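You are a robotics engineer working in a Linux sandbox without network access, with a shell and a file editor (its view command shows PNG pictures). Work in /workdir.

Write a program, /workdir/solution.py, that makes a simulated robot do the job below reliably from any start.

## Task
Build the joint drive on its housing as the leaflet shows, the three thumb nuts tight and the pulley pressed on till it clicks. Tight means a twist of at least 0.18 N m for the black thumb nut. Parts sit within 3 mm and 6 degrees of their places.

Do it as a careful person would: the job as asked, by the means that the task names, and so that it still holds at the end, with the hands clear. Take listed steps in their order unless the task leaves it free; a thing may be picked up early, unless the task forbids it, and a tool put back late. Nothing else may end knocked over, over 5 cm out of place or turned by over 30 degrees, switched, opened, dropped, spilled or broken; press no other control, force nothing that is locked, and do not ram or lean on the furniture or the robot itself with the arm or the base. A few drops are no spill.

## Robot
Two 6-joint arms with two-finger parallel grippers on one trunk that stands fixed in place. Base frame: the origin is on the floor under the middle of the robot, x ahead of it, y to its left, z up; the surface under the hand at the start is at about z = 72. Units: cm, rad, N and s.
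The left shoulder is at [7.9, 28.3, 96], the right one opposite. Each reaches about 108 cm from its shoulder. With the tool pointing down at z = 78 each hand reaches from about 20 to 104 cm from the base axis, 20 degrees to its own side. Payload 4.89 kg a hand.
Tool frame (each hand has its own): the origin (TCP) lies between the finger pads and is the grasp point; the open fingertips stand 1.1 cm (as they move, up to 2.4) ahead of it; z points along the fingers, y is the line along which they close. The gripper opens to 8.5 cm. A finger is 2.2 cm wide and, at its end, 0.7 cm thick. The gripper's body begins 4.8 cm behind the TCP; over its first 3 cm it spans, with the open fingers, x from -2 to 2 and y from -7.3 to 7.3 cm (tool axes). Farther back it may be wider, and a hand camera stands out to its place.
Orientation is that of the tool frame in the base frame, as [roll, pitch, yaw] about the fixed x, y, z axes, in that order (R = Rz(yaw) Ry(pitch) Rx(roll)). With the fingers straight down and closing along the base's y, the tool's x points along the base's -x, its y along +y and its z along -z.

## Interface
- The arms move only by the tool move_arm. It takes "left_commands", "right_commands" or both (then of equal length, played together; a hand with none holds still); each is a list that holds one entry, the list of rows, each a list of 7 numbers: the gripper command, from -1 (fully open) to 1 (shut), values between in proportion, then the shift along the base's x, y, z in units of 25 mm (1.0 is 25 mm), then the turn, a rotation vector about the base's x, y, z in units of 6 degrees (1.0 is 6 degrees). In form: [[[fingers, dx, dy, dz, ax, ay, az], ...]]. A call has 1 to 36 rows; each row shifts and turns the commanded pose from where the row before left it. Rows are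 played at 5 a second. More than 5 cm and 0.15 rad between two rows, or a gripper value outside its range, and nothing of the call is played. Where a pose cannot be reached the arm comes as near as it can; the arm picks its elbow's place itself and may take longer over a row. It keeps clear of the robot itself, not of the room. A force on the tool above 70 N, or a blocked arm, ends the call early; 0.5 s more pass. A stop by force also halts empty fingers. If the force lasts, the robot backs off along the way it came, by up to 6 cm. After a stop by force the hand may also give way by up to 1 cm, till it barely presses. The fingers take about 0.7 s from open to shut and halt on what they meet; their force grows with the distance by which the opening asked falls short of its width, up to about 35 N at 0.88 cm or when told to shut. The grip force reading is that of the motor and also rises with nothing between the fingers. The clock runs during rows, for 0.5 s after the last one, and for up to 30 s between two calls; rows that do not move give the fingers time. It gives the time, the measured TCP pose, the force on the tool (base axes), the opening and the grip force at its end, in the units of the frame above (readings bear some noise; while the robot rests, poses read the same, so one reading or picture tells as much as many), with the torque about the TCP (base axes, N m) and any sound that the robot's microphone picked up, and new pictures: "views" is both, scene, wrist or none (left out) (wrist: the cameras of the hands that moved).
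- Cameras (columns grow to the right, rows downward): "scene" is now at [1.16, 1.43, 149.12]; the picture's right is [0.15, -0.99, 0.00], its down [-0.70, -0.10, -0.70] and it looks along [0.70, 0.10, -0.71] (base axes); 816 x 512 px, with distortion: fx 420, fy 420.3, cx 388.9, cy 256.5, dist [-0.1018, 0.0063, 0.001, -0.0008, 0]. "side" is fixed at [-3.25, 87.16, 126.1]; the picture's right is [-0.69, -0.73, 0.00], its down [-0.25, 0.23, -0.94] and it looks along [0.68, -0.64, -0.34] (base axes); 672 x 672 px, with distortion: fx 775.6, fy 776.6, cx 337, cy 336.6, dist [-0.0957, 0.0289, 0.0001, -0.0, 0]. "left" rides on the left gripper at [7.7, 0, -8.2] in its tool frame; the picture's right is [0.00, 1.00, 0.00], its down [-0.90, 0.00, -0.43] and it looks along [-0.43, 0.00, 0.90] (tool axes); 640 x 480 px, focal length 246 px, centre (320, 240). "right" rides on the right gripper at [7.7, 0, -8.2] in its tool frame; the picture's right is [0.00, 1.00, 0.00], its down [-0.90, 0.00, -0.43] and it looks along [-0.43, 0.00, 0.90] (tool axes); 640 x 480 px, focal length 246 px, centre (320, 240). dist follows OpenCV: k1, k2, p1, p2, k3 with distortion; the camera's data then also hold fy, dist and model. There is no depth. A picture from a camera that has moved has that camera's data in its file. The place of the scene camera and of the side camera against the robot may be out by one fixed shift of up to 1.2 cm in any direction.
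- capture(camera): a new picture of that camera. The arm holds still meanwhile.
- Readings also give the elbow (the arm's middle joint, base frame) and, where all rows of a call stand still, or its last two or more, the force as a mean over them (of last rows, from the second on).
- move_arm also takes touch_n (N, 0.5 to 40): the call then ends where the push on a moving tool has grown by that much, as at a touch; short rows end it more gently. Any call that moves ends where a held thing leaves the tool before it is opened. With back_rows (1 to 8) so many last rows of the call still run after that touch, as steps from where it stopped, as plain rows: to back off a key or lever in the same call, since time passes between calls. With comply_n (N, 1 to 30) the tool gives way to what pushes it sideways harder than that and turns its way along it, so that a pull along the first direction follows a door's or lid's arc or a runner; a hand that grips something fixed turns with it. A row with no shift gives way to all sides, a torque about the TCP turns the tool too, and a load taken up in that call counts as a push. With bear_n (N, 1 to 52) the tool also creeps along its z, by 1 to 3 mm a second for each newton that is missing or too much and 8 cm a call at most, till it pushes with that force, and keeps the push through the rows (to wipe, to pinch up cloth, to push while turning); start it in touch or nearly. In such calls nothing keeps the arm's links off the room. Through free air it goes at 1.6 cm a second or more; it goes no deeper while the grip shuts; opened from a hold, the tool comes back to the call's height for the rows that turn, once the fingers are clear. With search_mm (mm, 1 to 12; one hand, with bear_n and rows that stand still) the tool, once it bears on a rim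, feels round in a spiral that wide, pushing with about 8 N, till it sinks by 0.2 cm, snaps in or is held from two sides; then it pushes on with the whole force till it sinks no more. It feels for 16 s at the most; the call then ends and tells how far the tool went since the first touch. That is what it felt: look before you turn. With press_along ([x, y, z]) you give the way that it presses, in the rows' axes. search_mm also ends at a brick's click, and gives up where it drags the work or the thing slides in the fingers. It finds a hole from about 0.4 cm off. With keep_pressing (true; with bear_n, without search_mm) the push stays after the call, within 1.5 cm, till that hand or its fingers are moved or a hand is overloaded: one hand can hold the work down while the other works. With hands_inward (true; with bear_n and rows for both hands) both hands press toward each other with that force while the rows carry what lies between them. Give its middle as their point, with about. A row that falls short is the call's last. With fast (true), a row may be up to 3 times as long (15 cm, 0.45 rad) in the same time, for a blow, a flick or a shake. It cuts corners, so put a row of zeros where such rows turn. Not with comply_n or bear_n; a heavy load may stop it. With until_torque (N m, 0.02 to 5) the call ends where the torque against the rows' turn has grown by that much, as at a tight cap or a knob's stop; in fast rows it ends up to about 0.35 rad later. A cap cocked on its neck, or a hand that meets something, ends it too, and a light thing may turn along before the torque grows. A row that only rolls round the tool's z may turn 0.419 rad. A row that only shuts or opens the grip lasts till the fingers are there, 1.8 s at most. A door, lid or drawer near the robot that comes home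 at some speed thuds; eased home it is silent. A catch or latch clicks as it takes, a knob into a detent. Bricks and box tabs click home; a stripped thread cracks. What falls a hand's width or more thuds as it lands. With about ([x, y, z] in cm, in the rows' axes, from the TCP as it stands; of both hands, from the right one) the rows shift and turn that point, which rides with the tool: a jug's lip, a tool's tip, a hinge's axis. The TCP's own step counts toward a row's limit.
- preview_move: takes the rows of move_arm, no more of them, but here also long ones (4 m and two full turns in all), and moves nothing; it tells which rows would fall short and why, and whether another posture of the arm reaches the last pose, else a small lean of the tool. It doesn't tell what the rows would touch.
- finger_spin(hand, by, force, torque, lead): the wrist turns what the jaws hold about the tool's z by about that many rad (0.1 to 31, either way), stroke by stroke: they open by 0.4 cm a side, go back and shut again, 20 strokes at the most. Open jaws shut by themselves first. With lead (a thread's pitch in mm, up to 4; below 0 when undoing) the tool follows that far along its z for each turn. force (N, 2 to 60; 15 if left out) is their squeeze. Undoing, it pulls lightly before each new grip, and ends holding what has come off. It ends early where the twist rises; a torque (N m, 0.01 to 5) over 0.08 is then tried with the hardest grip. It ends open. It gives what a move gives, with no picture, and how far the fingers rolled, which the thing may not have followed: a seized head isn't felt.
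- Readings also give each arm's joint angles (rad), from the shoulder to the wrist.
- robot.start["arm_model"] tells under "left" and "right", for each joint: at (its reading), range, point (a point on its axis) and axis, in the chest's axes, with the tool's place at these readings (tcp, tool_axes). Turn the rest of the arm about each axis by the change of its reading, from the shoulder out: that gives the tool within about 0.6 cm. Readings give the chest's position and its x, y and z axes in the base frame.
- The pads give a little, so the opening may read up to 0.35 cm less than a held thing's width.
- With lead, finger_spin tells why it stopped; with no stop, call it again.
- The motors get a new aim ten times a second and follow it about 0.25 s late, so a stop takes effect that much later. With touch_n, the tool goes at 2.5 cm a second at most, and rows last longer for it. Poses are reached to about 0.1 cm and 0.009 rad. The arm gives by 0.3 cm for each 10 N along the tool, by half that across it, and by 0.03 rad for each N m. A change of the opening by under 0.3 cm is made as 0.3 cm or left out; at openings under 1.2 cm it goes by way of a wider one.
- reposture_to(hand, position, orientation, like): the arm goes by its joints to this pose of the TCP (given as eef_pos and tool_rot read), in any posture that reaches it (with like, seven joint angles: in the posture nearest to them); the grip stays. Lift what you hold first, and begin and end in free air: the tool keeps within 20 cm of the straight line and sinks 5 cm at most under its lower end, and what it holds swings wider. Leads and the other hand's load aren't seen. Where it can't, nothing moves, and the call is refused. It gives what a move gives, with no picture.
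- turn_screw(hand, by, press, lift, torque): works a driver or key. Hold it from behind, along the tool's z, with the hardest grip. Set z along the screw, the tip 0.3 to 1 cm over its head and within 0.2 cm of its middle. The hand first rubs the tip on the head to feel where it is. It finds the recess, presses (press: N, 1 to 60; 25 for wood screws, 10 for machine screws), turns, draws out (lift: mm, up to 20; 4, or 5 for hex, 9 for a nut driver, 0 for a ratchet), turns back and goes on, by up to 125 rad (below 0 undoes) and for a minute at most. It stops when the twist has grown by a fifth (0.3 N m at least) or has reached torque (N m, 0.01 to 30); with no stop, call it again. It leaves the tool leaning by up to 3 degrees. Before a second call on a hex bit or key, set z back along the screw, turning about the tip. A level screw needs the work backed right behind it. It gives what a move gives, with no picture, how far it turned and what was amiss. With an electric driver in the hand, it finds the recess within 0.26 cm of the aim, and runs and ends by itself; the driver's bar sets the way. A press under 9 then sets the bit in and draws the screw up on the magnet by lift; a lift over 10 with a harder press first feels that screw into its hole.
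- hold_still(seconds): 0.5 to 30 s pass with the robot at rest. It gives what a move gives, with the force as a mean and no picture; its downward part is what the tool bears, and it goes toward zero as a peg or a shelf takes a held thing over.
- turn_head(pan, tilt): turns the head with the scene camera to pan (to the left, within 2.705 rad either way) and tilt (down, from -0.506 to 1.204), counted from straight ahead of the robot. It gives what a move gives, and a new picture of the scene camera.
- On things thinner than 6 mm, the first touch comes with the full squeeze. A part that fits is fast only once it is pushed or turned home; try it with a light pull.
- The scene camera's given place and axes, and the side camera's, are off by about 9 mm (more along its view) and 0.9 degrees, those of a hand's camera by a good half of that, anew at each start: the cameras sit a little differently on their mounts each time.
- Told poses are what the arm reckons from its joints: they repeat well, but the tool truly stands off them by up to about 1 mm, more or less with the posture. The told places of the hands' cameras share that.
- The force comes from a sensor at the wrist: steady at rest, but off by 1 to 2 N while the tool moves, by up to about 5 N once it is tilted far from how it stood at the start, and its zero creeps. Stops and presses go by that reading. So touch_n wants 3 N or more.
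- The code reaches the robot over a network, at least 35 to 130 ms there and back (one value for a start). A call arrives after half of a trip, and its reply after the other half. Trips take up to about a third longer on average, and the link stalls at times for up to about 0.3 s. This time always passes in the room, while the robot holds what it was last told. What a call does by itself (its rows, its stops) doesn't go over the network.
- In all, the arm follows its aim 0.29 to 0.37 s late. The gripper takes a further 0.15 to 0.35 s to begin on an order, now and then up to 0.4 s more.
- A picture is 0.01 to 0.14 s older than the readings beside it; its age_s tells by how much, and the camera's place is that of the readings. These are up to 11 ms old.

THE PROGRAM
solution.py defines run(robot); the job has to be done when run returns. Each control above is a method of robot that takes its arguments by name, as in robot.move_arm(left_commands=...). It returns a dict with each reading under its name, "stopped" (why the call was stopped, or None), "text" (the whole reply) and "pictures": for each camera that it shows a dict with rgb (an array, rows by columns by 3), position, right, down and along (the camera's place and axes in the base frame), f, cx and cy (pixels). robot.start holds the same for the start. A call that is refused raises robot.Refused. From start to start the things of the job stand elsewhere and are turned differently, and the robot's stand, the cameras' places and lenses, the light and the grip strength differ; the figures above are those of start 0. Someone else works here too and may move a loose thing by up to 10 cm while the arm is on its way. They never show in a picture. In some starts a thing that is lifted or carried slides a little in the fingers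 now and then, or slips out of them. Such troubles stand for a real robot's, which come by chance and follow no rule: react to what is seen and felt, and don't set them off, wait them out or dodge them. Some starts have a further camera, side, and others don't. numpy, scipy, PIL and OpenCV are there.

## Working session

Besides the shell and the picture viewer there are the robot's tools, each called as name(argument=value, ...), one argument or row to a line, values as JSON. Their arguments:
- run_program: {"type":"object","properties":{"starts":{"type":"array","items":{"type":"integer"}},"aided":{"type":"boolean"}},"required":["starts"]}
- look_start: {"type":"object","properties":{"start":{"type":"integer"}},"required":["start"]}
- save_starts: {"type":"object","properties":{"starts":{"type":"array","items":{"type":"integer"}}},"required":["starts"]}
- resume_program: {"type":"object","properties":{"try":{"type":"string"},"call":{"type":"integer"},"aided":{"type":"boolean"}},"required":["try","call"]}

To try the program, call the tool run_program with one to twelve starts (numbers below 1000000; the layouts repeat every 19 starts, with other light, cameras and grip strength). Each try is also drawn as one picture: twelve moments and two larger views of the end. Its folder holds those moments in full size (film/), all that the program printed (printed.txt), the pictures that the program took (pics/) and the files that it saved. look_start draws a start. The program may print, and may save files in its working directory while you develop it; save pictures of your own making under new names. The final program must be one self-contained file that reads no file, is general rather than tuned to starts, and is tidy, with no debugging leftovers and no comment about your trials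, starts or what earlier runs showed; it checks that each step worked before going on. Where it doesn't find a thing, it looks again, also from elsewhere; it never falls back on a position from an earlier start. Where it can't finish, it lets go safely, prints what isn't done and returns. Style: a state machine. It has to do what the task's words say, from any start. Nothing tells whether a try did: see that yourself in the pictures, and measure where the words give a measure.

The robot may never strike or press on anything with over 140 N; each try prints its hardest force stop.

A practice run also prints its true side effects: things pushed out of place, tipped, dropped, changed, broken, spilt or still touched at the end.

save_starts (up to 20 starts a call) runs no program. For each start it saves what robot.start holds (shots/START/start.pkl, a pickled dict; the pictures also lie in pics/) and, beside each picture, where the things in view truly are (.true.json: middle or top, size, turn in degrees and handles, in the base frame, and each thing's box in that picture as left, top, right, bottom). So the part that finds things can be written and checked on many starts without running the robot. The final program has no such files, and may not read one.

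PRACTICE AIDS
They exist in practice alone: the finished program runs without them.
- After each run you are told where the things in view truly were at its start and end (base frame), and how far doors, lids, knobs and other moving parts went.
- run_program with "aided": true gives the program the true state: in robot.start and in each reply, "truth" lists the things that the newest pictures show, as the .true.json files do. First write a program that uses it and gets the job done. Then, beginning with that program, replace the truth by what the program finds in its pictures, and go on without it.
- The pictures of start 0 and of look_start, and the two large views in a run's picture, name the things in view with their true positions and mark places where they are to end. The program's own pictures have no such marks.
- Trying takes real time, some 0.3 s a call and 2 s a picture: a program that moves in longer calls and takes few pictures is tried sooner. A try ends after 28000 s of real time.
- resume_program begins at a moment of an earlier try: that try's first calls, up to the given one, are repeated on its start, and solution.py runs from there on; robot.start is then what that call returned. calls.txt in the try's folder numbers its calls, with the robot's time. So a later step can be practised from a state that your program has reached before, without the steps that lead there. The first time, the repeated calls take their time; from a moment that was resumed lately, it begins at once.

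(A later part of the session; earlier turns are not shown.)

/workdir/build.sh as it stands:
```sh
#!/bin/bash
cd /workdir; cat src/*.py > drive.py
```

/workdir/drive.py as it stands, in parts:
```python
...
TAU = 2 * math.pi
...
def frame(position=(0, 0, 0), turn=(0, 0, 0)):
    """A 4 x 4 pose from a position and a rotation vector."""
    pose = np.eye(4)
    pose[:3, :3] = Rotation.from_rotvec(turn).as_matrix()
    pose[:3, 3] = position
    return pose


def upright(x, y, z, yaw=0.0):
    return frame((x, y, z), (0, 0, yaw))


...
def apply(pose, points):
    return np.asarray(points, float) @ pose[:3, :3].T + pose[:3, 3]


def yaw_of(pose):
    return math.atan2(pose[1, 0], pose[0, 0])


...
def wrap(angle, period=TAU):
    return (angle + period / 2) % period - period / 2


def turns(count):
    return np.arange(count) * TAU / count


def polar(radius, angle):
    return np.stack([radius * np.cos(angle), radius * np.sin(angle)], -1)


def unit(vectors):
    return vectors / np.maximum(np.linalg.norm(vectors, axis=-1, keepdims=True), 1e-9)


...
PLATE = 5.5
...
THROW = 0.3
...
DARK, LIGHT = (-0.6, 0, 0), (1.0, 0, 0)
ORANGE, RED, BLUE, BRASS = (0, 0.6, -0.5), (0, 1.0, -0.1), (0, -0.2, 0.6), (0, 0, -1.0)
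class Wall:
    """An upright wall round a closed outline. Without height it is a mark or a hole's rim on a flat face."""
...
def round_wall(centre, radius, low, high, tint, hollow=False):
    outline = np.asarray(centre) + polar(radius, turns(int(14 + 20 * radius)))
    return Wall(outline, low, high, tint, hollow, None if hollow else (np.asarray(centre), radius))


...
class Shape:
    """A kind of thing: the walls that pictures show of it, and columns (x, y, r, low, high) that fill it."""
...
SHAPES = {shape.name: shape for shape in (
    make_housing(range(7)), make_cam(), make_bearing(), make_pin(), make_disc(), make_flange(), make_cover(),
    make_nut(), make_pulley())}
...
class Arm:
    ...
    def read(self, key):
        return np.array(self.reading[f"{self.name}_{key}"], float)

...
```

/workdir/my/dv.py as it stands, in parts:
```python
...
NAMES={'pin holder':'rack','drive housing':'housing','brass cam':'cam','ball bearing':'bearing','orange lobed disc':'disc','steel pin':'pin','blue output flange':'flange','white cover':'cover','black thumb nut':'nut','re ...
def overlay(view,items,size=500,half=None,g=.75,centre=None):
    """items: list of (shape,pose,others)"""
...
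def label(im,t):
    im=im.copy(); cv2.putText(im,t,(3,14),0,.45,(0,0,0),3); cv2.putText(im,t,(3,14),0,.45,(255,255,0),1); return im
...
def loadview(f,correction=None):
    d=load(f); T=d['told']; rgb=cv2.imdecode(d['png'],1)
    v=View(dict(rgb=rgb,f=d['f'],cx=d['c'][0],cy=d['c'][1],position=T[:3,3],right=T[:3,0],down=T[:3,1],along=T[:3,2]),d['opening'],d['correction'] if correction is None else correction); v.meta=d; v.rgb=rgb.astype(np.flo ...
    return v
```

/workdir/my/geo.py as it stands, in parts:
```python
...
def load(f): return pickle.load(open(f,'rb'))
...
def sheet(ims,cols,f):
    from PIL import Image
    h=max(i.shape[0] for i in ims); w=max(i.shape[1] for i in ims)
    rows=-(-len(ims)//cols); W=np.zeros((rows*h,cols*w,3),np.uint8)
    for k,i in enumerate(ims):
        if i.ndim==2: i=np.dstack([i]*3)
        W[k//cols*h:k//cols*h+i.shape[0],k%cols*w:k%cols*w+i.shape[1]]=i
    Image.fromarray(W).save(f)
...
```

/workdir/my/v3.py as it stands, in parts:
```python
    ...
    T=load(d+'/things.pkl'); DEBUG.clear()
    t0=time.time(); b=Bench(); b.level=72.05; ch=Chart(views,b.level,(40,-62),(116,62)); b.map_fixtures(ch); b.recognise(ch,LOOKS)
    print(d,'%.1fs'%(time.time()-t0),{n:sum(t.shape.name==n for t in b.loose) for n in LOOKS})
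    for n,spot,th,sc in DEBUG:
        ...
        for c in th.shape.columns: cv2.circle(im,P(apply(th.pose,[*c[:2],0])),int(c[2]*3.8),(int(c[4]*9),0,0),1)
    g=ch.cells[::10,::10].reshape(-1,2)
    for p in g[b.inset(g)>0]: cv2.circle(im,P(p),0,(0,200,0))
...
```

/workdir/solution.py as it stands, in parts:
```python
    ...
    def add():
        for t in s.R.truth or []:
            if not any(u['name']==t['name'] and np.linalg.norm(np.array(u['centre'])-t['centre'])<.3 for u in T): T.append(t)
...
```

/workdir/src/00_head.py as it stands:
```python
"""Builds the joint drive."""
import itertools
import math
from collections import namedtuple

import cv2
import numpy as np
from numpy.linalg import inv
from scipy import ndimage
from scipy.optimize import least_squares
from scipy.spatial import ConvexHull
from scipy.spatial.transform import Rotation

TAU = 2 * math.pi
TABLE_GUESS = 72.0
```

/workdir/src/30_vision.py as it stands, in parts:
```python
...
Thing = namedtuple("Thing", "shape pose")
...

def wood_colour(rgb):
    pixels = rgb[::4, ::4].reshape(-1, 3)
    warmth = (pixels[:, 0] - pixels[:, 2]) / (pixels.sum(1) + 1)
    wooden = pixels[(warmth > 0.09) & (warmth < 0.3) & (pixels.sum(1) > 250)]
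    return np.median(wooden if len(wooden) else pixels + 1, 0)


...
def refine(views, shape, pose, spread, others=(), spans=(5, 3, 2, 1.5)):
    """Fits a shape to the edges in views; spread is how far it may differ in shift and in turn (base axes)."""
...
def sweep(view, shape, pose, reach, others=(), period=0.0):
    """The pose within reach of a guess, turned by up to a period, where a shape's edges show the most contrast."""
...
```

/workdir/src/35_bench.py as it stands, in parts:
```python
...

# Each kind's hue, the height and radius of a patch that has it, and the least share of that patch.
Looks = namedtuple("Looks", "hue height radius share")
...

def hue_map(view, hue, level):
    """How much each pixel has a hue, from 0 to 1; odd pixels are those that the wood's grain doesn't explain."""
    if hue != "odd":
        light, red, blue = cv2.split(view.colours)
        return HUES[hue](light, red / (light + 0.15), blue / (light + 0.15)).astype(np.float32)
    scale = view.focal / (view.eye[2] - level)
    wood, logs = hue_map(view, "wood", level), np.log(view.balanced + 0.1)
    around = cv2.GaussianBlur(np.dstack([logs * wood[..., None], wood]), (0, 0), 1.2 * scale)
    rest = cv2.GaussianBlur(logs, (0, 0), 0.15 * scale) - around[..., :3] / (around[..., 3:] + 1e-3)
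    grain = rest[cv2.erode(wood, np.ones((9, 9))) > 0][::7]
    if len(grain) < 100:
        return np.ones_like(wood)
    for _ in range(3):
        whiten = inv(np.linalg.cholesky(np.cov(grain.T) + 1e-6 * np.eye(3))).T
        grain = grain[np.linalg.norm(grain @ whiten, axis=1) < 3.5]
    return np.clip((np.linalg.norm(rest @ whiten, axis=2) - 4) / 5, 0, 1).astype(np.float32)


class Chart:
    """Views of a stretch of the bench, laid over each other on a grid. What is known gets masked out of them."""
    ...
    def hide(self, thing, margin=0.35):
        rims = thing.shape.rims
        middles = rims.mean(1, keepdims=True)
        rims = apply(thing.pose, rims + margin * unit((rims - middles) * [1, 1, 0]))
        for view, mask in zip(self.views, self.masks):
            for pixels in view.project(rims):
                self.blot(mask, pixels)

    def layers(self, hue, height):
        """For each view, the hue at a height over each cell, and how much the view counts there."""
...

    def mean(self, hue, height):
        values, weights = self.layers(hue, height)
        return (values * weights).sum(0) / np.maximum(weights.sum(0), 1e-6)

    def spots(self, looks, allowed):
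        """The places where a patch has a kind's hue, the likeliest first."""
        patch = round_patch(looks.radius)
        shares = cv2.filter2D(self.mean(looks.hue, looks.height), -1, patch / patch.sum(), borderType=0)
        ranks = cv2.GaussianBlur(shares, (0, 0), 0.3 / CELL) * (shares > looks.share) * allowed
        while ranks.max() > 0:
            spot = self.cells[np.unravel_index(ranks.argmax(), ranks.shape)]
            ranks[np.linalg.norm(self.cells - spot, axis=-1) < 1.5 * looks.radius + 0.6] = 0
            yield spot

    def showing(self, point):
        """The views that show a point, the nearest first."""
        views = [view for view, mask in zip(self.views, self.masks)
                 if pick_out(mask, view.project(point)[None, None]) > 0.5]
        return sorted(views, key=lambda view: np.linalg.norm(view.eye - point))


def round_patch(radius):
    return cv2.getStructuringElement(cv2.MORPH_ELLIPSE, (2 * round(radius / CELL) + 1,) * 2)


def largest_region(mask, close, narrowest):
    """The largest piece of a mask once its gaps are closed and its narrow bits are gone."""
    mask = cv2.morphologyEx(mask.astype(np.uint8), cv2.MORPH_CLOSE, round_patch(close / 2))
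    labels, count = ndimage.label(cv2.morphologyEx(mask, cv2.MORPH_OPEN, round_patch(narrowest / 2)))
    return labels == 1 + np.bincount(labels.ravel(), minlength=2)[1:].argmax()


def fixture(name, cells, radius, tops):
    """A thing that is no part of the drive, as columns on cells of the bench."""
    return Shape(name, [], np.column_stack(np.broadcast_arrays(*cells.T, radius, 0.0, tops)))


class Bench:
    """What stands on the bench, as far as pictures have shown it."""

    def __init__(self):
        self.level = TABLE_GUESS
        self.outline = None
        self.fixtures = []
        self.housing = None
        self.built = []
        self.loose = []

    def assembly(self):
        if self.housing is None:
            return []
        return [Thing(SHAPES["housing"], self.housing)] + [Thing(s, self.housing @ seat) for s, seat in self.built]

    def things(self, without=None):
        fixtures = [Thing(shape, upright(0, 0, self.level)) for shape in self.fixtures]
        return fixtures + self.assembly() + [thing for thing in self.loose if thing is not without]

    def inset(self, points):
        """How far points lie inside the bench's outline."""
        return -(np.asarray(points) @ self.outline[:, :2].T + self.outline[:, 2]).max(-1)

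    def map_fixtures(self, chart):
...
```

```bash
cd /workdir; python3 - <<'E'
import re
s=open('src/35_bench.py').read()
a=s.index('# Each kind\'s hue'); b=s.index('def hue_map')
s=s[:a]+'''# For each kind: how many there are, a patch (hue, height, radius) that marks it, the least share of that patch
# which must have the hue, and the least score of its outline.
Looks = namedtuple("Looks", "count hue height radius share score")
LOOKS = {
    "housing": Looks(1, "dark", PLATE, 4.6, 0.6, 0.5),
    "cover": Looks(1, "white", 0.8, 2.6, 0.35, 0.55),
    "disc": Looks(1, "orange", 1.0, 3.3, 0.35, 0.45),
    "flange": Looks(1, "blue", 0.7, 3.2, 0.35, 0.45),
    "pulley": Looks(1, "red", 1.2, 1.7, 0.4, 0.3),
    "nut": Looks(3, "dark", 1.6, 1.1, 0.45, 0.45),
    "cam": Looks(1, "brass", 0.8, 0.9, 0.45, 0.3),
    "bearing": Looks(1, "odd", 0.9, 1.5, 0.55, 0.25),
    "pin": Looks(7, "odd", 2.3, 0.3, 0.4, 0.45),
}
CELL = 0.2


'''+s[b:]
a=s.index('    def spots(self'); b=s.index('    def showing(')
s=s[:a]+'''    def spots(self, looks, allowed):
        """The places where a patch has a kind's hue, the likeliest first. An odd patch must also stand alone."""
        hue = self.mean(looks.hue, looks.height)
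        patch = round_patch(looks.radius)
        shares = cv2.filter2D(hue, -1, patch / patch.sum())
        if looks.hue == "odd":
            ring = round_patch(looks.radius + 1.4) - np.pad(round_patch(looks.radius + 0.8), 3)
            shares -= cv2.filter2D(hue, -1, ring / ring.sum())
        ranks = cv2.GaussianBlur(shares, (0, 0), 0.2 / CELL) * (shares > looks.share) * allowed
        while ranks.max() > 0:
            spot = self.cells[np.unravel_index(ranks.argmax(), ranks.shape)]
            ranks[np.linalg.norm(self.cells - spot, axis=-1) < 1.5 * looks.radius + 1] = 0
            yield spot

'''+s[b:]
a=s.index('def round_patch'); 
s=s[:a]+'''def round_patch(radius):
    return cv2.getStructuringElement(cv2.MORPH_ELLIPSE, (2 * int(radius / CELL + 0.6) + 1,) * 2)


def largest_region(mask, deep, wide):
    """The largest piece of a mask once its holes are filled and all that is smaller than a rectangle is gone."""
    rectangle = np.ones((round(deep / CELL) | 1, round(wide / CELL) | 1))
    labels, _ = ndimage.label(cv2.morphologyEx(ndimage.binary_fill_holes(mask).astype(np.uint8), cv2.MORPH_OPEN, rectangle))
    return labels == 1 + np.bincount(labels.ravel(), minlength=2)[1:].argmax()


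def fixture(name, cells, radius, tops):
    """A thing that is no part of the drive, as columns on cells of the bench."""
    return Shape(name, [], np.column_stack(np.broadcast_arrays(*cells.T, radius, 0.0, tops)))


class Bench:
    """What stands on the bench, as far as pictures have shown it."""

    def __init__(self):
        self.level = TABLE_GUESS
        self.outline = None
        self.fixtures = []
        self.housing = None
        self.built = []
        self.loose = []

    def assembly(self):
        if self.housing is None:
            return []
        return [Thing(SHAPES["housing"], self.housing)] + [Thing(s, self.housing @ seat) for s, seat in self.built]

    def things(self, without=None):
        fixtures = [Thing(shape, upright(0, 0, self.level)) for shape in self.fixtures]
        return fixtures + self.assembly() + [thing for thing in self.loose if thing is not without]

    def missing(self, name):
        """How many things of a kind haven't been found."""
        return LOOKS[name].count - sum(thing.shape.name == name for thing in self.things())

    def inset(self, points):
        """How far points lie inside the bench's outline."""
        return -(np.asarray(points) @ self.outline[:, :2].T + self.outline[:, 2]).max(-1)

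    def room(self, points, without=None):
        """How far points of the bench's top lie from the nearest thing."""
        columns = columns_of(self.things(without))
        return (np.linalg.norm(np.asarray(points)[..., None, :] - columns[:, :2], axis=-1) - columns[:, 2]).min(-1, initial=99)

    def map_fixtures(self, chart):
        """Finds the bench's outline, the leaflet, which leans back from its foot, and the flat pin rack."""
        wood = chart.mean("wood", 0)
        self.outline = ConvexHull(chart.cells[largest_region(wood - chart.mean("odd", 0) > 0.6, 3, 3)]).equations
        on_bench = self.inset(chart.cells) > 0
        paper = largest_region((wood < 0.15) & (chart.layers("wood", 0)[1].sum(0) > 0) & on_bench, 3, 18)
        rack = largest_region((chart.mean("teal", 1.0) > 0.5) & on_bench & ~paper, 3, 3)
        self.fixtures = []
        if paper.any():
            rows = np.flatnonzero(paper.any(0))
            x, y = chart.cells[paper.argmax(0)[rows], rows].T
            front = x < np.median(x) + 4
            slope, offset, *_ = theilslopes(x[front], y[front])
            back, across = (grid.ravel() for grid in np.meshgrid(
                np.arange(1.0, 13, 1.5), np.linspace(y[front].min(), y[front].max(), 30)))
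            self.fixtures.append(fixture("leaflet", np.c_[offset + slope * across + back, across], 1.2, 2.3 * back + 1))
        if rack.any():
            corners = cv2.boxPoints(cv2.minAreaRect(chart.cells[rack].astype(np.float32)))
            inner = corners + 0.7 * unit(corners.mean(0) - corners)
            cells = np.linspace(np.linspace(inner[0], inner[1], 9), np.linspace(inner[3], inner[2], 9), 9)
            self.fixtures.append(fixture("rack", cells.reshape(-1, 2), 0.7, 1.1))

    def recognise(self, views):
        """Finds all that stands on the bench anew, from views that cover it."""
        chart = Chart(views, self.level, (40, -64), (120, 64))
        self.loose = []
        if not self.fixtures:
            self.map_fixtures(chart)
        for thing in self.things():
            chart.hide(thing)
        allowed = self.inset(chart.cells) > 1
        for name, looks in LOOKS.items():
            for spot in chart.spots(looks, allowed) if self.missing(name) else ():
                views = chart.showing(np.r_[spot, self.level + looks.height])[:3]
                if not views or self.room(spot) < 0.8 * looks.radius + 0.4:
                    continue
                fit = self.locate(SHAPES[name], spot, views)
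                DEBUG.append((name, spot, Thing(SHAPES[name], fit.pose), fit.score))
                if fit.score > looks.score:
                    thing = Thing(SHAPES[name], fit.pose)
                    chart.hide(thing)
                    if name == "housing":
                        self.housing = fit.pose
                    else:
                        self.loose.append(thing)
                if not self.missing(name):
                    break

    def locate(self, shape, spot, views, without=None):
        """Fits a shape that stands on the bench near a spot."""
        others = self.things(without)
        pose = sweep(views[0], shape, upright(*spot, self.level), 0.5 + 0.25 * shape.radius, others, shape.symmetry)
        return refine(views, shape, pose, (1, 1, 0, 0, 0, 0.3), others, spans=(3, 2, 1.5))


DEBUG = []
'''
open('src/35_bench.py','w').write(s)
s=open('src/00_head.py').read()
s=s.replace("from scipy.spatial.transform import Rotation\n","from scipy.spatial.transform import Rotation\nfrom scipy.stats import theilslopes\n")
open('src/00_head.py','w').write(s)
s=open('src/30_vision.py').read()
s=s.replace('''def wood_colour''','''def columns_of(things):
    """The columns of upright things, in the base frame."""
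    return np.concatenate([np.zeros((0, 5))] + [
        np.c_[apply(pose, shape.columns[:, :3] * [1, 1, 0])[:, :2], shape.columns[:, 2:] + [0, pose[2, 3], pose[2, 3]]]
        for shape, pose in things])


def wood_colour''')
open('src/30_vision.py','w').write(s)
s=open('my/v3.py').read()
s=s.replace("ch=Chart(views,b.level,(40,-62),(116,62)); b.map_fixtures(ch); b.recognise(ch,LOOKS)","b.recognise(views)")
s=s.replace("{n:sum(t.shape.name==n for t in b.loose) for n in LOOKS}","{n:b.missing(n) for n in LOOKS if b.missing(n)}")
s=s.replace("g=ch.cells[::10,::10].reshape(-1,2)","g=np.mgrid[40:120:2,-64:64:2].reshape(2,-1).T")
open('my/v3.py','w').write(s)
E
./build.sh; python3 my/v3.py | cut -c1-170 | head -50
```

```text
runs/019_start19 3.8s {}
   false pin [86.8 10.4] [86.491  9.465] 0.40 e7.99
   false pin [103.2  20.4] [103.23   20.288] 0.34 e11.15
runs/019_start20 3.5s {}
   false pin [118.  -48.8] [117.483 -49.317] 0.00 e50.52
   false pin [112.2 -25.2] [112.802 -24.711] 0.50 e29.44
   false pin [118.4  45.4] [117.923  44.867] 0.27 e48.36
   false pin [118.2 -62.2] [117.908 -62.424] 0.38 e61.94
runs/019_start23 3.7s {}
   false pin [116.8   0. ] [117.223  -0.293] 0.58 e32.51
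   false pin [101.2  17. ] [101.069  17.501] 0.39 e8.63
   false pin [100.8  14.2] [100.657  14.419] 0.32 e11.26
   false pin [100.   4.] [99.397  3.417] 0.36 e21.74
   false pin [100.6  12. ] [100.473  12.514] 0.25 e13.01
   false pin [100.    6.4] [99.757  6.901] 0.33 e18.34
   false pin [100.4   9.2] [99.998  8.7  ] 0.27 e16.61
   false pin [87.2  8. ] [86.176  7.837] 0.34 e15.08
runs/019_start25 3.8s {}
   false pin [113.   17.2] [113.732  17.54 ] 0.57 e27.18
   false pin [108.2 -29.4] [108.811 -28.589] 0.34 e42.70
   false pin [111.4  17.4] [111.866  17.988] 0.37 e25.49
   false pin [99.8 -6.2] [99.538 -6.399] 0.34 e20.45
   false pin [99.6 -4.4] [99.131 -4.27 ] 0.45 e18.97
   false pin [ 88.4 -13.4] [ 87.71 -12.94] 0.00 e18.82
   false pin [100.   -7.8] [99.801 -7.967] 0.30 e21.58
   false pin [ 88.6 -16.6] [ 88.092 -16.092] 0.00 e21.96
   false pin [99.4 -2.4] [99.458 -2.492] 0.41 e18.31
   false pin [112.  -29.6] [111.268 -28.701] 0.34 e44.33
   false pin [99.2 -0.2] [99.137 -0.498] 0.33 e16.64
   false pin [100.4 -11.4] [100.912 -11.148] 0.36 e24.47
runs/019_start27 3.7s {}
   false pin [98.6 10.2] [98.014  9.614] 0.00 e11.39
   false pin [105.   24.6] [104.88   24.779] 0.40 e10.67
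   false pin [92.6 13. ] [92.036 12.254] 0.23 e5.65
   false pin [105.4  11.4] [105.961  11.889] 0.35 e14.33
runs/019_start30 3.5s {}
   false pin [108.8  -5.4] [108.952  -4.601] 0.56 e30.94
   false pin [105.6  -8.2] [105.929  -8.567] 0.34 e30.18
   false pin [118.2 -40.8] [117.392 -40.269] 0.34 e60.63
   false pin [77.6 15. ] [77.011 14.394] 0.35 e7.38
   false pin [118.4 -48.6] [117.883 -49.117] 0.00 e68.15
runs/019_start34 3.5s {}
   false pin [110.8  19.6] [111.229  19.208] 0.54 e31.26
   false pin [109.4 -23.2] [109.791 -22.529] 0.41 e26.99
   false pin [118.2  47.6] [117.69  48.11] 0.00 e56.00
   false pin [79.  -4.2] [78.324 -3.323] 0.80 e6.63
runs/019_start36 3.5s {}
housing 8 err max 0.81 score min 0.78 med 0.90 yaw [-0.  0. -0. -1.  0. -0.  1. -0.]
cover 8 err max 1.52 score min 0.81 med 0.85 yaw [-1. -1.  0. -1. -0. -0. -0. -0.]
disc 8 err max 0.27 score min 0.67 med 0.85 yaw [-0. -1.  1. -1. -1.  0. -0. -0.]
```

View /workdir/my/a.png

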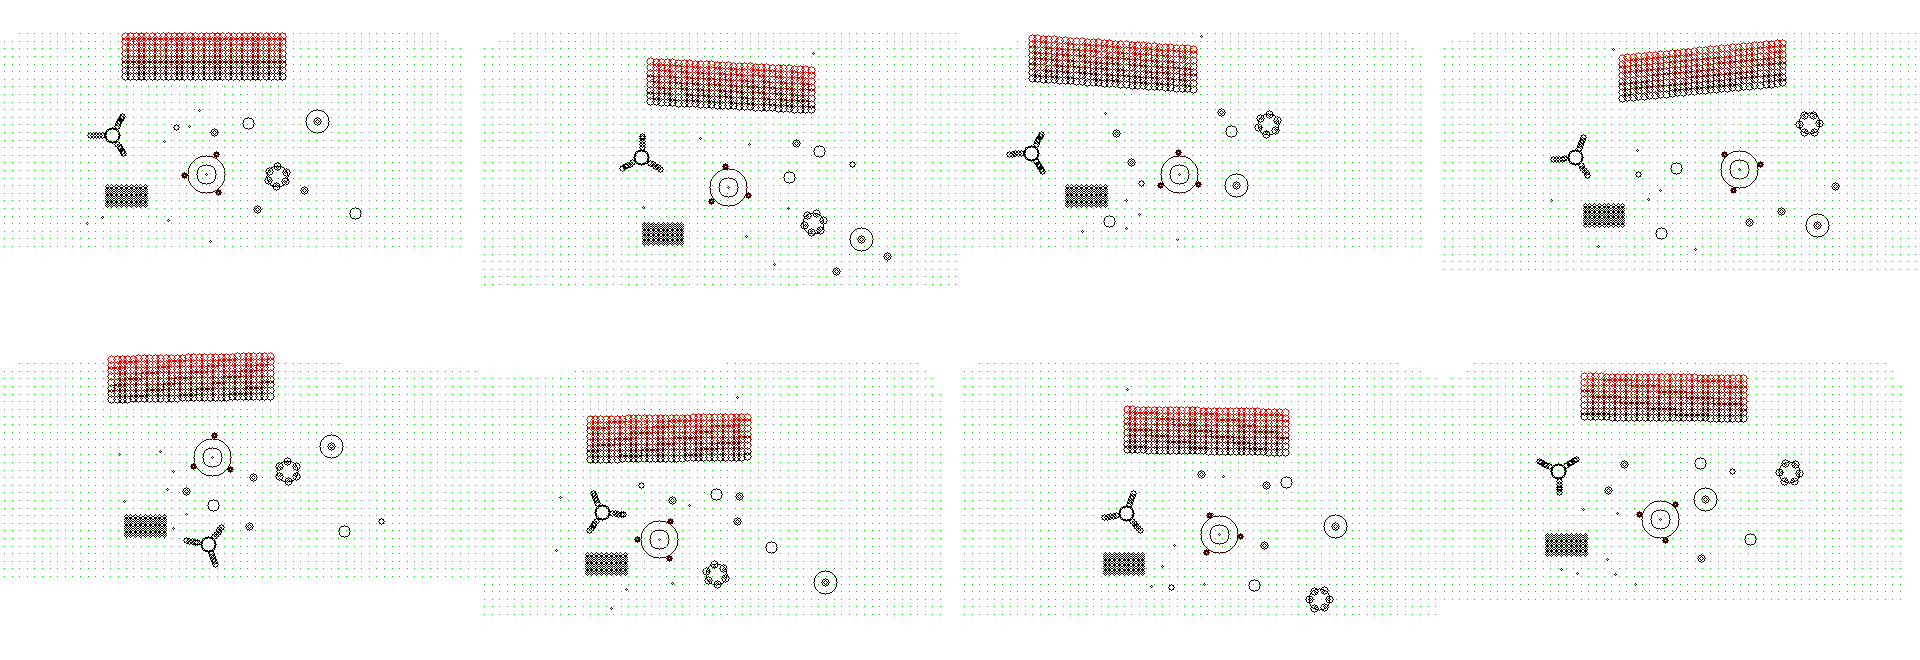

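```bash
cd /workdir; cat > my/v6.py <<'E'
from dv import *
import drive
cal=load('my/cal019.pkl'); R=[]
for d in cal:
    views=[loadview(f,cal[d][h][0]) for h in cal[d] for f in sorted(glob.glob(f'{d}/*survey_{h}*'))]
    T=load(d+'/things.pkl'); LOOKS['pin']=LOOKS['pin']._replace(score=2,share=.3); DEBUG.clear()
    b=Bench(); b.level=72.05; b.recognise(views)
    ch=Chart(views,b.level,(40,-64),(120,64))
    for t in b.things(): ch.hide(t)
    L={h:ch.layers('odd',h) for h in (.4,1.3,2.3)}
    P=np.array([t['centre'][:2] for t in T if t['name']=='steel pin']); found=set()
    for n,spot,th,sc in DEBUG:
        if n!='pin': continue
        e=np.linalg.norm(P-th.pose[:2,3],axis=1); i=tuple(((th.pose[:2,3]-ch.cells[0,0])/CELL).round().astype(int).clip(0,399)); i=(i[0],int(round((th.pose[1,3]+64)/CELL))%640)
        f=[]
        for h,(v,w) in L.items():
            v=v[(slice(None),*i)]; w=w[(slice(None),*i)]; f.append((v*w).sum()/(w.sum()+.3))
        if e.min()<.5: found.add(e.argmin())
        R.append([e.min()<.5,sc,*f,(w>0).sum(),w.sum(),b.room(th.pose[:2,3]),*spot])
    print(d[-2:],len(P),len(found),end='; ')
R=np.array(R,float); print()
t=R[R[:,0]>0]; print('true min',t.min(0)); print('true p10',np.percentile(t,10,axis=0))
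f=R[R[:,0]==0]; q=lambda r:np.min(r[:,2:5],axis=1)
print(t[np.argsort(q(t))[:5]]); print(f[np.argsort(-q(f))[:14]])
E
python3 my/v6.py
```

```text
19 7 7; 20 7 7; 23 7 7; 25 7 7; 27 7 7; 30 7 7; 34 7 7; 36 7 7; 
true min [  1.      0.581   0.775   0.606   0.843   2.      1.613   1.688  53.6   -18.   ]
true p10 [ 1.     0.673  0.866  0.848  0.877  3.     2.146  3.056 60.1   -5.1  ]
[[ 1.     0.855  0.775  0.606  0.846  2.     1.645  8.464 53.6   28.6  ]
 [ 1.     0.791  0.866  0.732  0.919  5.     3.414  2.069 70.4   29.6  ]
 [ 1.     0.838  0.81   0.873  0.878  3.     2.165  3.234 66.4   19.4  ]
 [ 1.     0.952  0.929  0.817  0.917  4.     3.315  1.688 74.6   17.6  ]
 [ 1.     0.905  0.857  0.836  0.843  2.     1.613  3.101 64.    31.2  ]]
[[  0.      0.292   0.804   0.887   0.892   4.      2.468   0.605  81.      2.6  ]
 [  0.      0.388   0.842   0.817   0.716   2.      0.756  -0.047  82.2     1.6  ]
 [  0.      0.524   0.715   0.725   0.735   1.      0.832   0.057  74.6    21.4  ]
 [  0.      0.228   0.689   0.698   0.707   1.      0.725   0.268  84.2    14.   ]
 [  0.      0.422   0.763   0.754   0.668   1.      0.603   0.123  86.4     9.4  ]
 [  0.      0.375   0.846   0.872   0.65    2.      0.556   1.78   98.2     6.6  ]
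 [  0.      0.321   0.637   0.644   0.652   1.      0.561  -0.166  97.6    11.4  ]
 [  0.      0.495   0.574   0.58    0.587   1.      0.426   3.258 112.2   -25.2  ]
 [  0.      0.542   0.573   0.579   0.585   1.      0.424   4.196 110.8    19.6  ]
 [  0.      0.206   0.594   0.576   0.518   3.      2.264   1.485  78.     16.4  ]
 [  0.      0.412   0.517   0.557   0.459   1.      0.255   3.425 109.4   -23.2  ]
 [  0.      0.576   0.454   0.55    0.556   1.      0.376   2.752 116.8     0.   ]
 [  0.      0.271   0.444   0.469   0.425   2.      1.434   1.511  85.4   -22.2  ]
 [  0.      0.216   0.535   0.573   0.337   3.      1.978   5.382  65.4    29.6  ]]
```

```bash
cd /workdir; python3 - <<'E'
s=open('src/35_bench.py').read()
s=s.replace('''    def mean(self, hue, height):
        values, weights = self.layers(hue, height)
        return (values * weights).sum(0) / np.maximum(weights.sum(0), 1e-6)
''','''    def mean(self, hue, height, doubt=1e-6):
        """The hue over all views; doubt lowers it where few views count."""
        values, weights = self.layers(hue, height)
        return (values * weights).sum(0) / (weights.sum(0) + doubt)
''')
s=s.replace("hue = self.mean(looks.hue, looks.height)","hue = self.mean(looks.hue, looks.height, 0.3)")
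s=s.replace("if not views or self.room(spot) < 0.8 * looks.radius + 0.4:","if len(views) < 2 or self.room(spot) < 0.8 * looks.radius + 0.5:")
s=s.replace('"pin": Looks(7, "odd", 2.3, 0.3, 0.4, 0.45)','"pin": Looks(7, "odd", 2.3, 0.3, 0.4, 0.5)')
open('src/35_bench.py','w').write(s)
E
./build.sh; python3 my/v3.py | cut -c1-170 | head -40; echo; python3 my/v3.py uncal | cut -c1-170 | head -40
```

```text
runs/019_start19 3.7s {}
runs/019_start20 3.4s {}
runs/019_start23 3.7s {}
   false pin [100.    6.4] [99.757  6.901] 0.33 e18.34
   false pin [99.8  4. ] [99.381  3.43 ] 0.38 e21.72
   false pin [100.2   9. ] [100.092   9.484] 0.29 e15.86
   false pin [100.6  12.4] [100.476  12.87 ] 0.33 e12.67
   false pin [100.8  14.2] [100.657  14.419] 0.32 e11.26
   false pin [100.4  10.6] [100.251  10.883] 0.34 e14.53
runs/019_start25 3.5s {}
runs/019_start27 3.4s {}
runs/019_start30 3.6s {}
   false pin [77.6 15.2] [76.924 14.621] 0.39 e7.62
runs/019_start34 3.6s {}
runs/019_start36 3.6s {}
housing 8 err max 0.81 score min 0.78 med 0.90 yaw [-0.  0. -0. -1.  0. -0.  1. -0.]
cover 8 err max 1.52 score min 0.81 med 0.85 yaw [-1. -1.  0. -1. -0. -0. -0. -0.]
disc 8 err max 0.27 score min 0.67 med 0.85 yaw [-0. -1.  1. -1. -1.  0. -0. -0.]
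flange 8 err max 0.21 score min 0.72 med 0.83 yaw [-0.  0.  0.  0. -0.  1.  0.  0.]
pulley 8 err max 0.00 score min 0.47 med 0.79 yaw [0. 0. 0. 0. 0. 0. 0. 0.]
nut 24 err max 0.31 score min 0.65 med 0.87 yaw [-1.  1. -2.  0. -2. -3.  1. -2. -3.  1.  1.  0. -1.  4.  3.  1. -2.  1. -1.  4. -1. -1. -1.  3.]
cam 8 err max 0.18 score min 0.49 med 0.76 yaw [-15.  18.  30.  26.   2.  52.  18. -25.]
bearing 8 err max 0.13 score min 0.32 med 0.61 yaw [0. 0. 0. 0. 0. 0. 0. 0.]
pin 56 err max 0.29 score min 0.58 med 0.86 yaw [0.581 0.608 0.622 0.629 0.651 0.665 0.682 0.698]

runs/019_start19 5.5s {'housing': 1, 'disc': 1, 'flange': 1, 'nut': 2, 'pin': 1}
   false housing [ 75.8 -57.4] [ 76.946 -57.545] 0.08 e66.03
   false nut [82.6  8.8] [81.838  8.016] 0.08 e10.23
   false nut [79.2  8.2] [79.408  8.52 ] 0.08 e12.71
   false nut [81.4  6.4] [81.234  7.451] 0.07 e10.79
   false nut [85.   7.6] [85.699  8.467] 0.13 e6.52
   false nut [80.4 10.6] [80.134 11.327] 0.06 e12.70
   false nut [83.2 11.4] [83.235 12.236] 0.09 e10.31
   false nut [77.6  6. ] [77.281  5.162] 0.19 e11.28
   false nut [81.  13.2] [80.637 14.02 ] 0.26 e13.46
   false nut [83.8  5.2] [84.526  5.186] 0.08 e7.65
   false nut [85.6 10.2] [86.571  9.672] 0.13 e6.14
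   false nut [86.6  5.4] [86.269  5.329] 0.17 e5.92
   false nut [92.  6.] [91.885  6.282] 0.49 e0.53
   false nut [72.  -5.2] [72.497 -4.731] 0.36 e0.70
   false nut [79.8  4.2] [80.831  3.495] 0.15 e11.65
   false nut [83.8 14. ] [82.759 13.436] 0.10 e11.38
   false nut [ 76.8 -17.2] [ 77.101 -16.704] 0.37 e0.64
   false nut [77.6 10.4] [77.592 11.257] 0.18 e15.08
   false nut [87.6  8.4] [87.532  9.274] 0.15 e5.11
   false cam [93. 16.] [93.058 15.986] 0.48 e0.63
   false bearing [72.  -5.2] [72.286 -4.696] 0.10 e25.66
   false bearing [ 77.  -17.2] [ 77.009 -18.112] 0.04 e13.77
   false bearing [ 71.2 -30. ] [ 71.375 -30.223] 0.37 e0.78
   false pin [89.4 19.4] [89.371 19.488] 0.95 e0.56
   false pin [97.6 10. ] [97.67   9.947] 0.76 e0.65
   false pin [103.   18.6] [102.972  19.107] 0.39 e10.01
   false pin [63.   7.4] [62.917  7.348] 0.49 e0.52
   false pin [ 76.8 -17.2] [ 77.075 -16.734] 0.45 e28.05
   false pin [72.2 -5.4] [72.661 -4.917] 0.33 e15.71
   false pin [103.   24.2] [103.069  24.338] 0.35 e14.15
   false pin [103.   20.2] [103.067  19.759] 0.44 e10.62
   false pin [103.   14.6] [103.131  14.623] 0.31 e6.76
   false pin [103.  17.] [103.125  17.017] 0.26 e8.40
   false pin [103.   22.6] [103.063  22.883] 0.34 e13.40
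   false pin [103.  12.] [103.148  11.696] 0.37 e5.56
   false pin [103.    2.6] [103.535   2.207] 0.29 e10.22
   false pin [103.   26.2] [103.025  26.873] 0.41 e15.08
   false pin [103.    6.8] [103.205   7.175] 0.41 e6.48
   false pin [103.    9.4] [103.223   9.007] 0.27 e5.75
```

```bash
cd /workdir; cat > my/v7.py <<'E'
from dv import *
cal=load('my/cal019.pkl'); ims=[]; S={}
rng=np.random.default_rng(0)
for d in cal:
    views=[loadview(f,cal[d][h][0]) for h in cal[d] for f in sorted(glob.glob(f'{d}/*survey_{h}*'))]
    T=load(d+'/things.pkl'); b=Bench(); b.level=np.mean([cal[d][h][1][2,3] for h in cal[d]]); b.recognise(views)
    for f in sorted(glob.glob(f'{d}/*top_*')):
        _,_,k,h=os.path.basename(f)[:-3].split('_'); v=loadview(f,cal[d][h][0])
        if k not in SHAPES: continue
        th=min((t for t in b.loose if t.shape.name==k),key=lambda t:np.linalg.norm(t.pose[:2,3]-v.meta['guess']))
        t=min((t for t in T if NAMES[t['name']]==k),key=lambda t:np.linalg.norm(t['centre'][:2]-th.pose[:2,3]),default=None)
        fit=b.locate(th.shape,th.pose[:2,3],[v],th)
        neg=[]
        for a in turns(6):
            p=th.pose[:2,3]+polar(2*th.shape.radius+2,a)
            if b.room(p)>th.shape.radius+1: neg.append(b.locate(th.shape,p,[v]).score)
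        e=np.linalg.norm(fit.pose[:2,3]-th.pose[:2,3]); ye=math.degrees(wrap(yaw_of(fit.pose)-math.radians(t['yaw']),th.shape.symmetry)) if t and th.shape.symmetry else 0
        S.setdefault(k,[]).append((fit.score,max(neg,default=0),e,ye))
        if k in sys.argv[1:]: ims.append(label(overlay(v,[(th.shape,fit.pose,b.things(th))],size=300),'%s %.2f y%.0f'%(d[-2:],fit.score,ye)))
for k,s in S.items(): print(k); print(np.array(s).T.round(2))
sheet(ims,6,'my/a.png')
E
python3 my/v7.py cam pin bearing
```

```text
pin
[[1.   1.   1.   1.   0.9  1.   1.   1.   1.   1.   1.   1.   1.   1.   1.   1.   1.   1.   1.  ]
 [0.05 0.24 0.03 0.03 0.1  0.15 0.02 0.01 0.02 0.01 0.13 0.33 0.3  0.1  0.26 0.02 0.05 0.04 0.08]
 [0.11 0.08 0.1  0.08 0.05 0.07 0.06 0.04 0.03 0.18 0.09 0.03 0.1  0.05 0.03 0.03 0.07 0.08 0.04]
 [0.   0.   0.   0.   0.   0.   0.   0.   0.   0.   0.   0.   0.   0.   0.   0.   0.   0.   0.  ]]
bearing
[[1.   1.   1.   1.  ]
 [0.   0.   0.   0.  ]
 [0.03 0.09 0.03 0.05]
 [0.   0.   0.   0.  ]]
disc
[[ 0.98  0.84  0.83  0.8 ]
 [ 0.01  0.01  0.03  0.01]
 [ 0.03  0.05  0.03  0.12]
 [-0.24 -0.3   0.33  0.1 ]]
nut
[[  1.     0.87   0.     0.84   0.73   0.96   0.95   0.87   0.87   0.98]
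 [  0.     0.59   0.01   0.11   0.     0.01   0.01   0.     0.01   0.  ]
 [  0.04   0.1    0.99   0.07   0.05   0.06   0.01   0.05   0.08   0.05]
 [ -0.2    0.5  -11.     0.65   0.52   0.07  -0.42  -0.1    0.08   0.27]]
cam
[[  0.72   0.75   0.74   0.89   0.87]
 [  0.     0.     0.     0.     0.  ]
 [  0.15   0.11   0.16   0.16   0.02]
 [-11.48  -7.73 -10.32   6.38  -3.65]]
flange
[[ 1.    1.    1.    1.    1.    1.  ]
 [ 0.    0.    0.    0.    0.    0.  ]
 [ 0.15  0.09  0.1   0.05  0.1   0.06]
 [ 0.3   0.05 -0.09  0.74  0.42  0.35]]
cover
[[ 0.65  0.76  0.68]
 [ 0.02  0.    0.01]
 [ 0.05  0.06  0.06]
 [-0.22  0.01 -0.42]]
```

View /workdir/my/a.png

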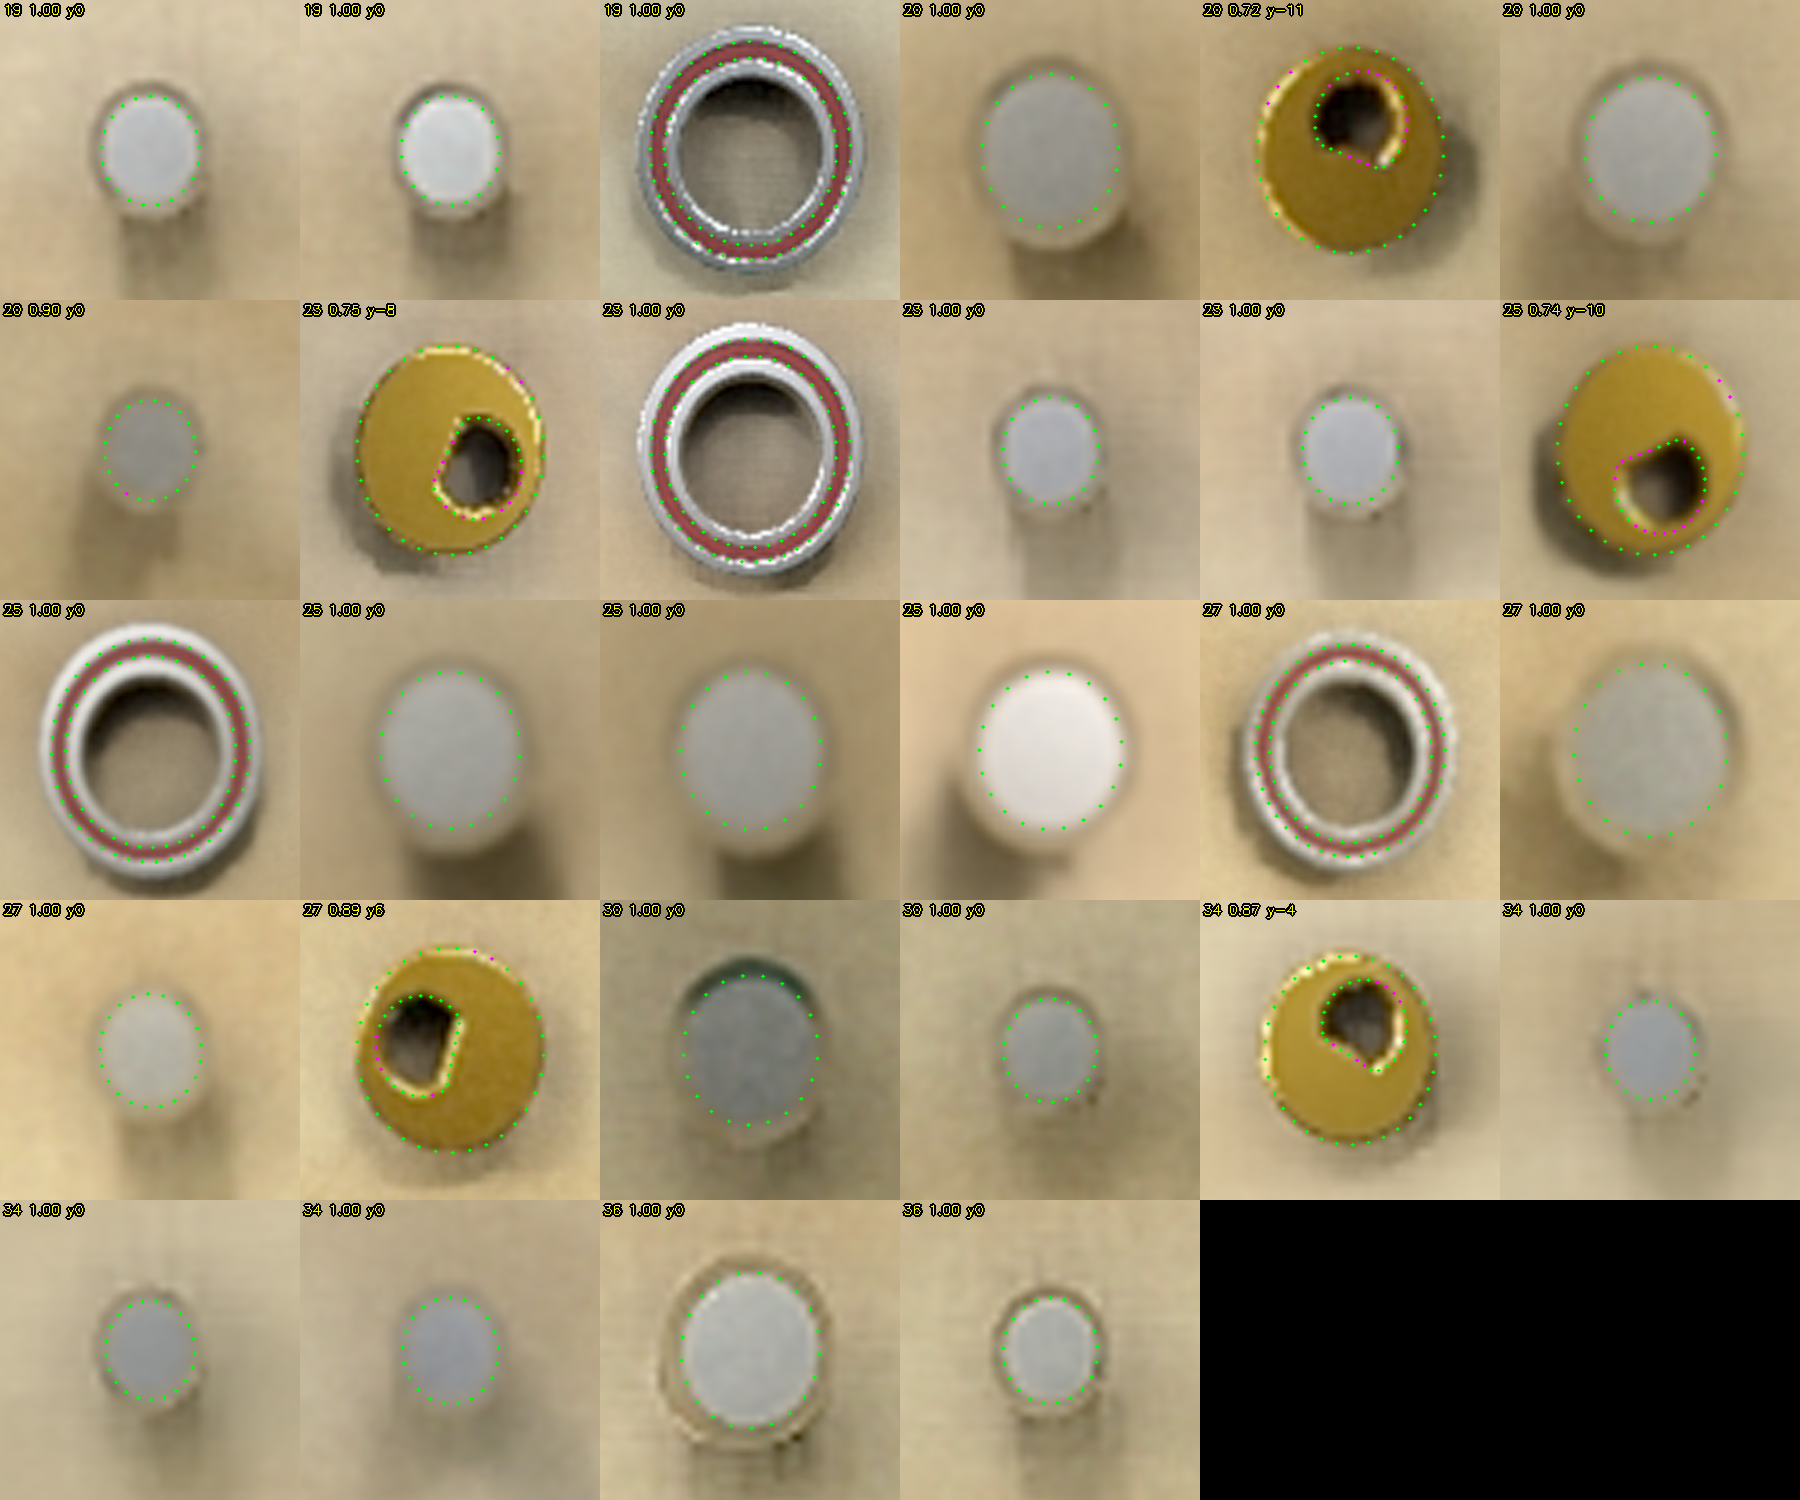

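```bash
cd /workdir; cat > my/v8.py <<'E'
from dv import *
cal=load('my/cal019.pkl'); C=[]
for d in cal:
    T=load(d+'/things.pkl')
    for f in sorted(glob.glob(f'{d}/*top_cam*')):
        h=f[:-3].split('_')[-1]; t=[t for t in T if t['name']=='brass cam'][0]
        C.append((loadview(f,cal[d][h][0]),upright(*t['centre'][:2],cal[d][h][1][2,3],math.radians(t['yaw']))))
L=load('my/layouts.pkl')[16]; t=[t for t in L if t['name']=='brass cam'][0]
for f in ('002_hover_cam','003_around_cam'):
    v=loadview(f'runs/007_start16/{f}.vw'); t=[t for t in v.meta['truth'] if t['name']=='brass cam'][0]; C.append((v,upright(*t['centre'][:2],v.meta['table'],math.radians(t['yaw']))))
def cam(ro,to,ri,ti,zi,n=28):
    k=polar(ri,turns(n)); k[:,0]=np.minimum(k[:,0],ri-.14)-THROW
    return Shape("cam",[round_wall((0,0),ro,.03,.97,to),Wall(k,zi,zi,ti,hollow=True)],[(0,0,.96,0,zi)])
R=[]
for ro,to in((.96,BRASS),(.96,(0,0.3,-1)),(.98,(-.5,0,-1)),(.96,(.3,0,-1))):
  for ri,ti,zi in((.47,BRASS,1),(.43,BRASS,1),(.42,LIGHT,.97),(.39,LIGHT,.97),(.44,(.4,0,-1),1),(.45,(0,1,-.5),1),(.47,(-.3,0,-1),1)):
    sh=cam(ro,to,ri,ti,zi); e=[];s=[]
    for v,P in C:
        f=refine([v],sh,sweep(v,sh,upright(*P[:3,3]),.7,period=TAU),(1,1,0,0,0,.3),spans=(3,2,1.5)); e.append(math.degrees(wrap(yaw_of(f.pose)-yaw_of(P)))); s.append(f.score)
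    R.append((np.sqrt(np.mean(np.square(e))),ro,to,ri,ti,np.round(e),round(np.mean(s),2)))
for r in sorted(R,key=lambda r:r[0])[:10]: print(*r)
E
python3 my/v8.py
```

```text
3.5327760609105305 0.96 (0.3, 0, -1) 0.42 (1.0, 0, 0) [-1.  2.  5. -0. -1. -8.  0.] 0.93
3.716532762658452 0.98 (-0.5, 0, -1) 0.43 (0, 0, -1.0) [-5.  2. -5. -3. -1. -6. -2.] 0.82
3.9815039689993785 0.98 (-0.5, 0, -1) 0.42 (1.0, 0, 0) [ 0.  3.  5. -1.  5. -7.  0.] 0.86
4.246887349244874 0.96 (0, 0, -1.0) 0.42 (1.0, 0, 0) [ 1.  7.  5. -2.  5. -4. -3.] 0.9
4.326994325725257 0.96 (0, 0.3, -1) 0.42 (1.0, 0, 0) [ 2.  6.  6. -2.  5. -4. -3.] 0.89
4.686808756187989 0.96 (0, 0, -1.0) 0.39 (1.0, 0, 0) [ 1. -3.  8.  3.  6. -3. -5.] 0.84
4.725164776532191 0.96 (0, 0.3, -1) 0.39 (1.0, 0, 0) [ 1. -3.  8.  3.  6. -3. -5.] 0.84
5.566678262936344 0.96 (0.3, 0, -1) 0.39 (1.0, 0, 0) [-5. -6.  8.  4. -1. -8. -1.] 0.87
6.5977396194315965 0.96 (0.3, 0, -1) 0.44 (0.4, 0, -1) [12.  5. -7. -9. -3. -0.  1.] 0.86
6.659809842858988 0.98 (-0.5, 0, -1) 0.39 (1.0, 0, 0) [-2. -5.  9.  2. 12. -7. -3.] 0.8
```

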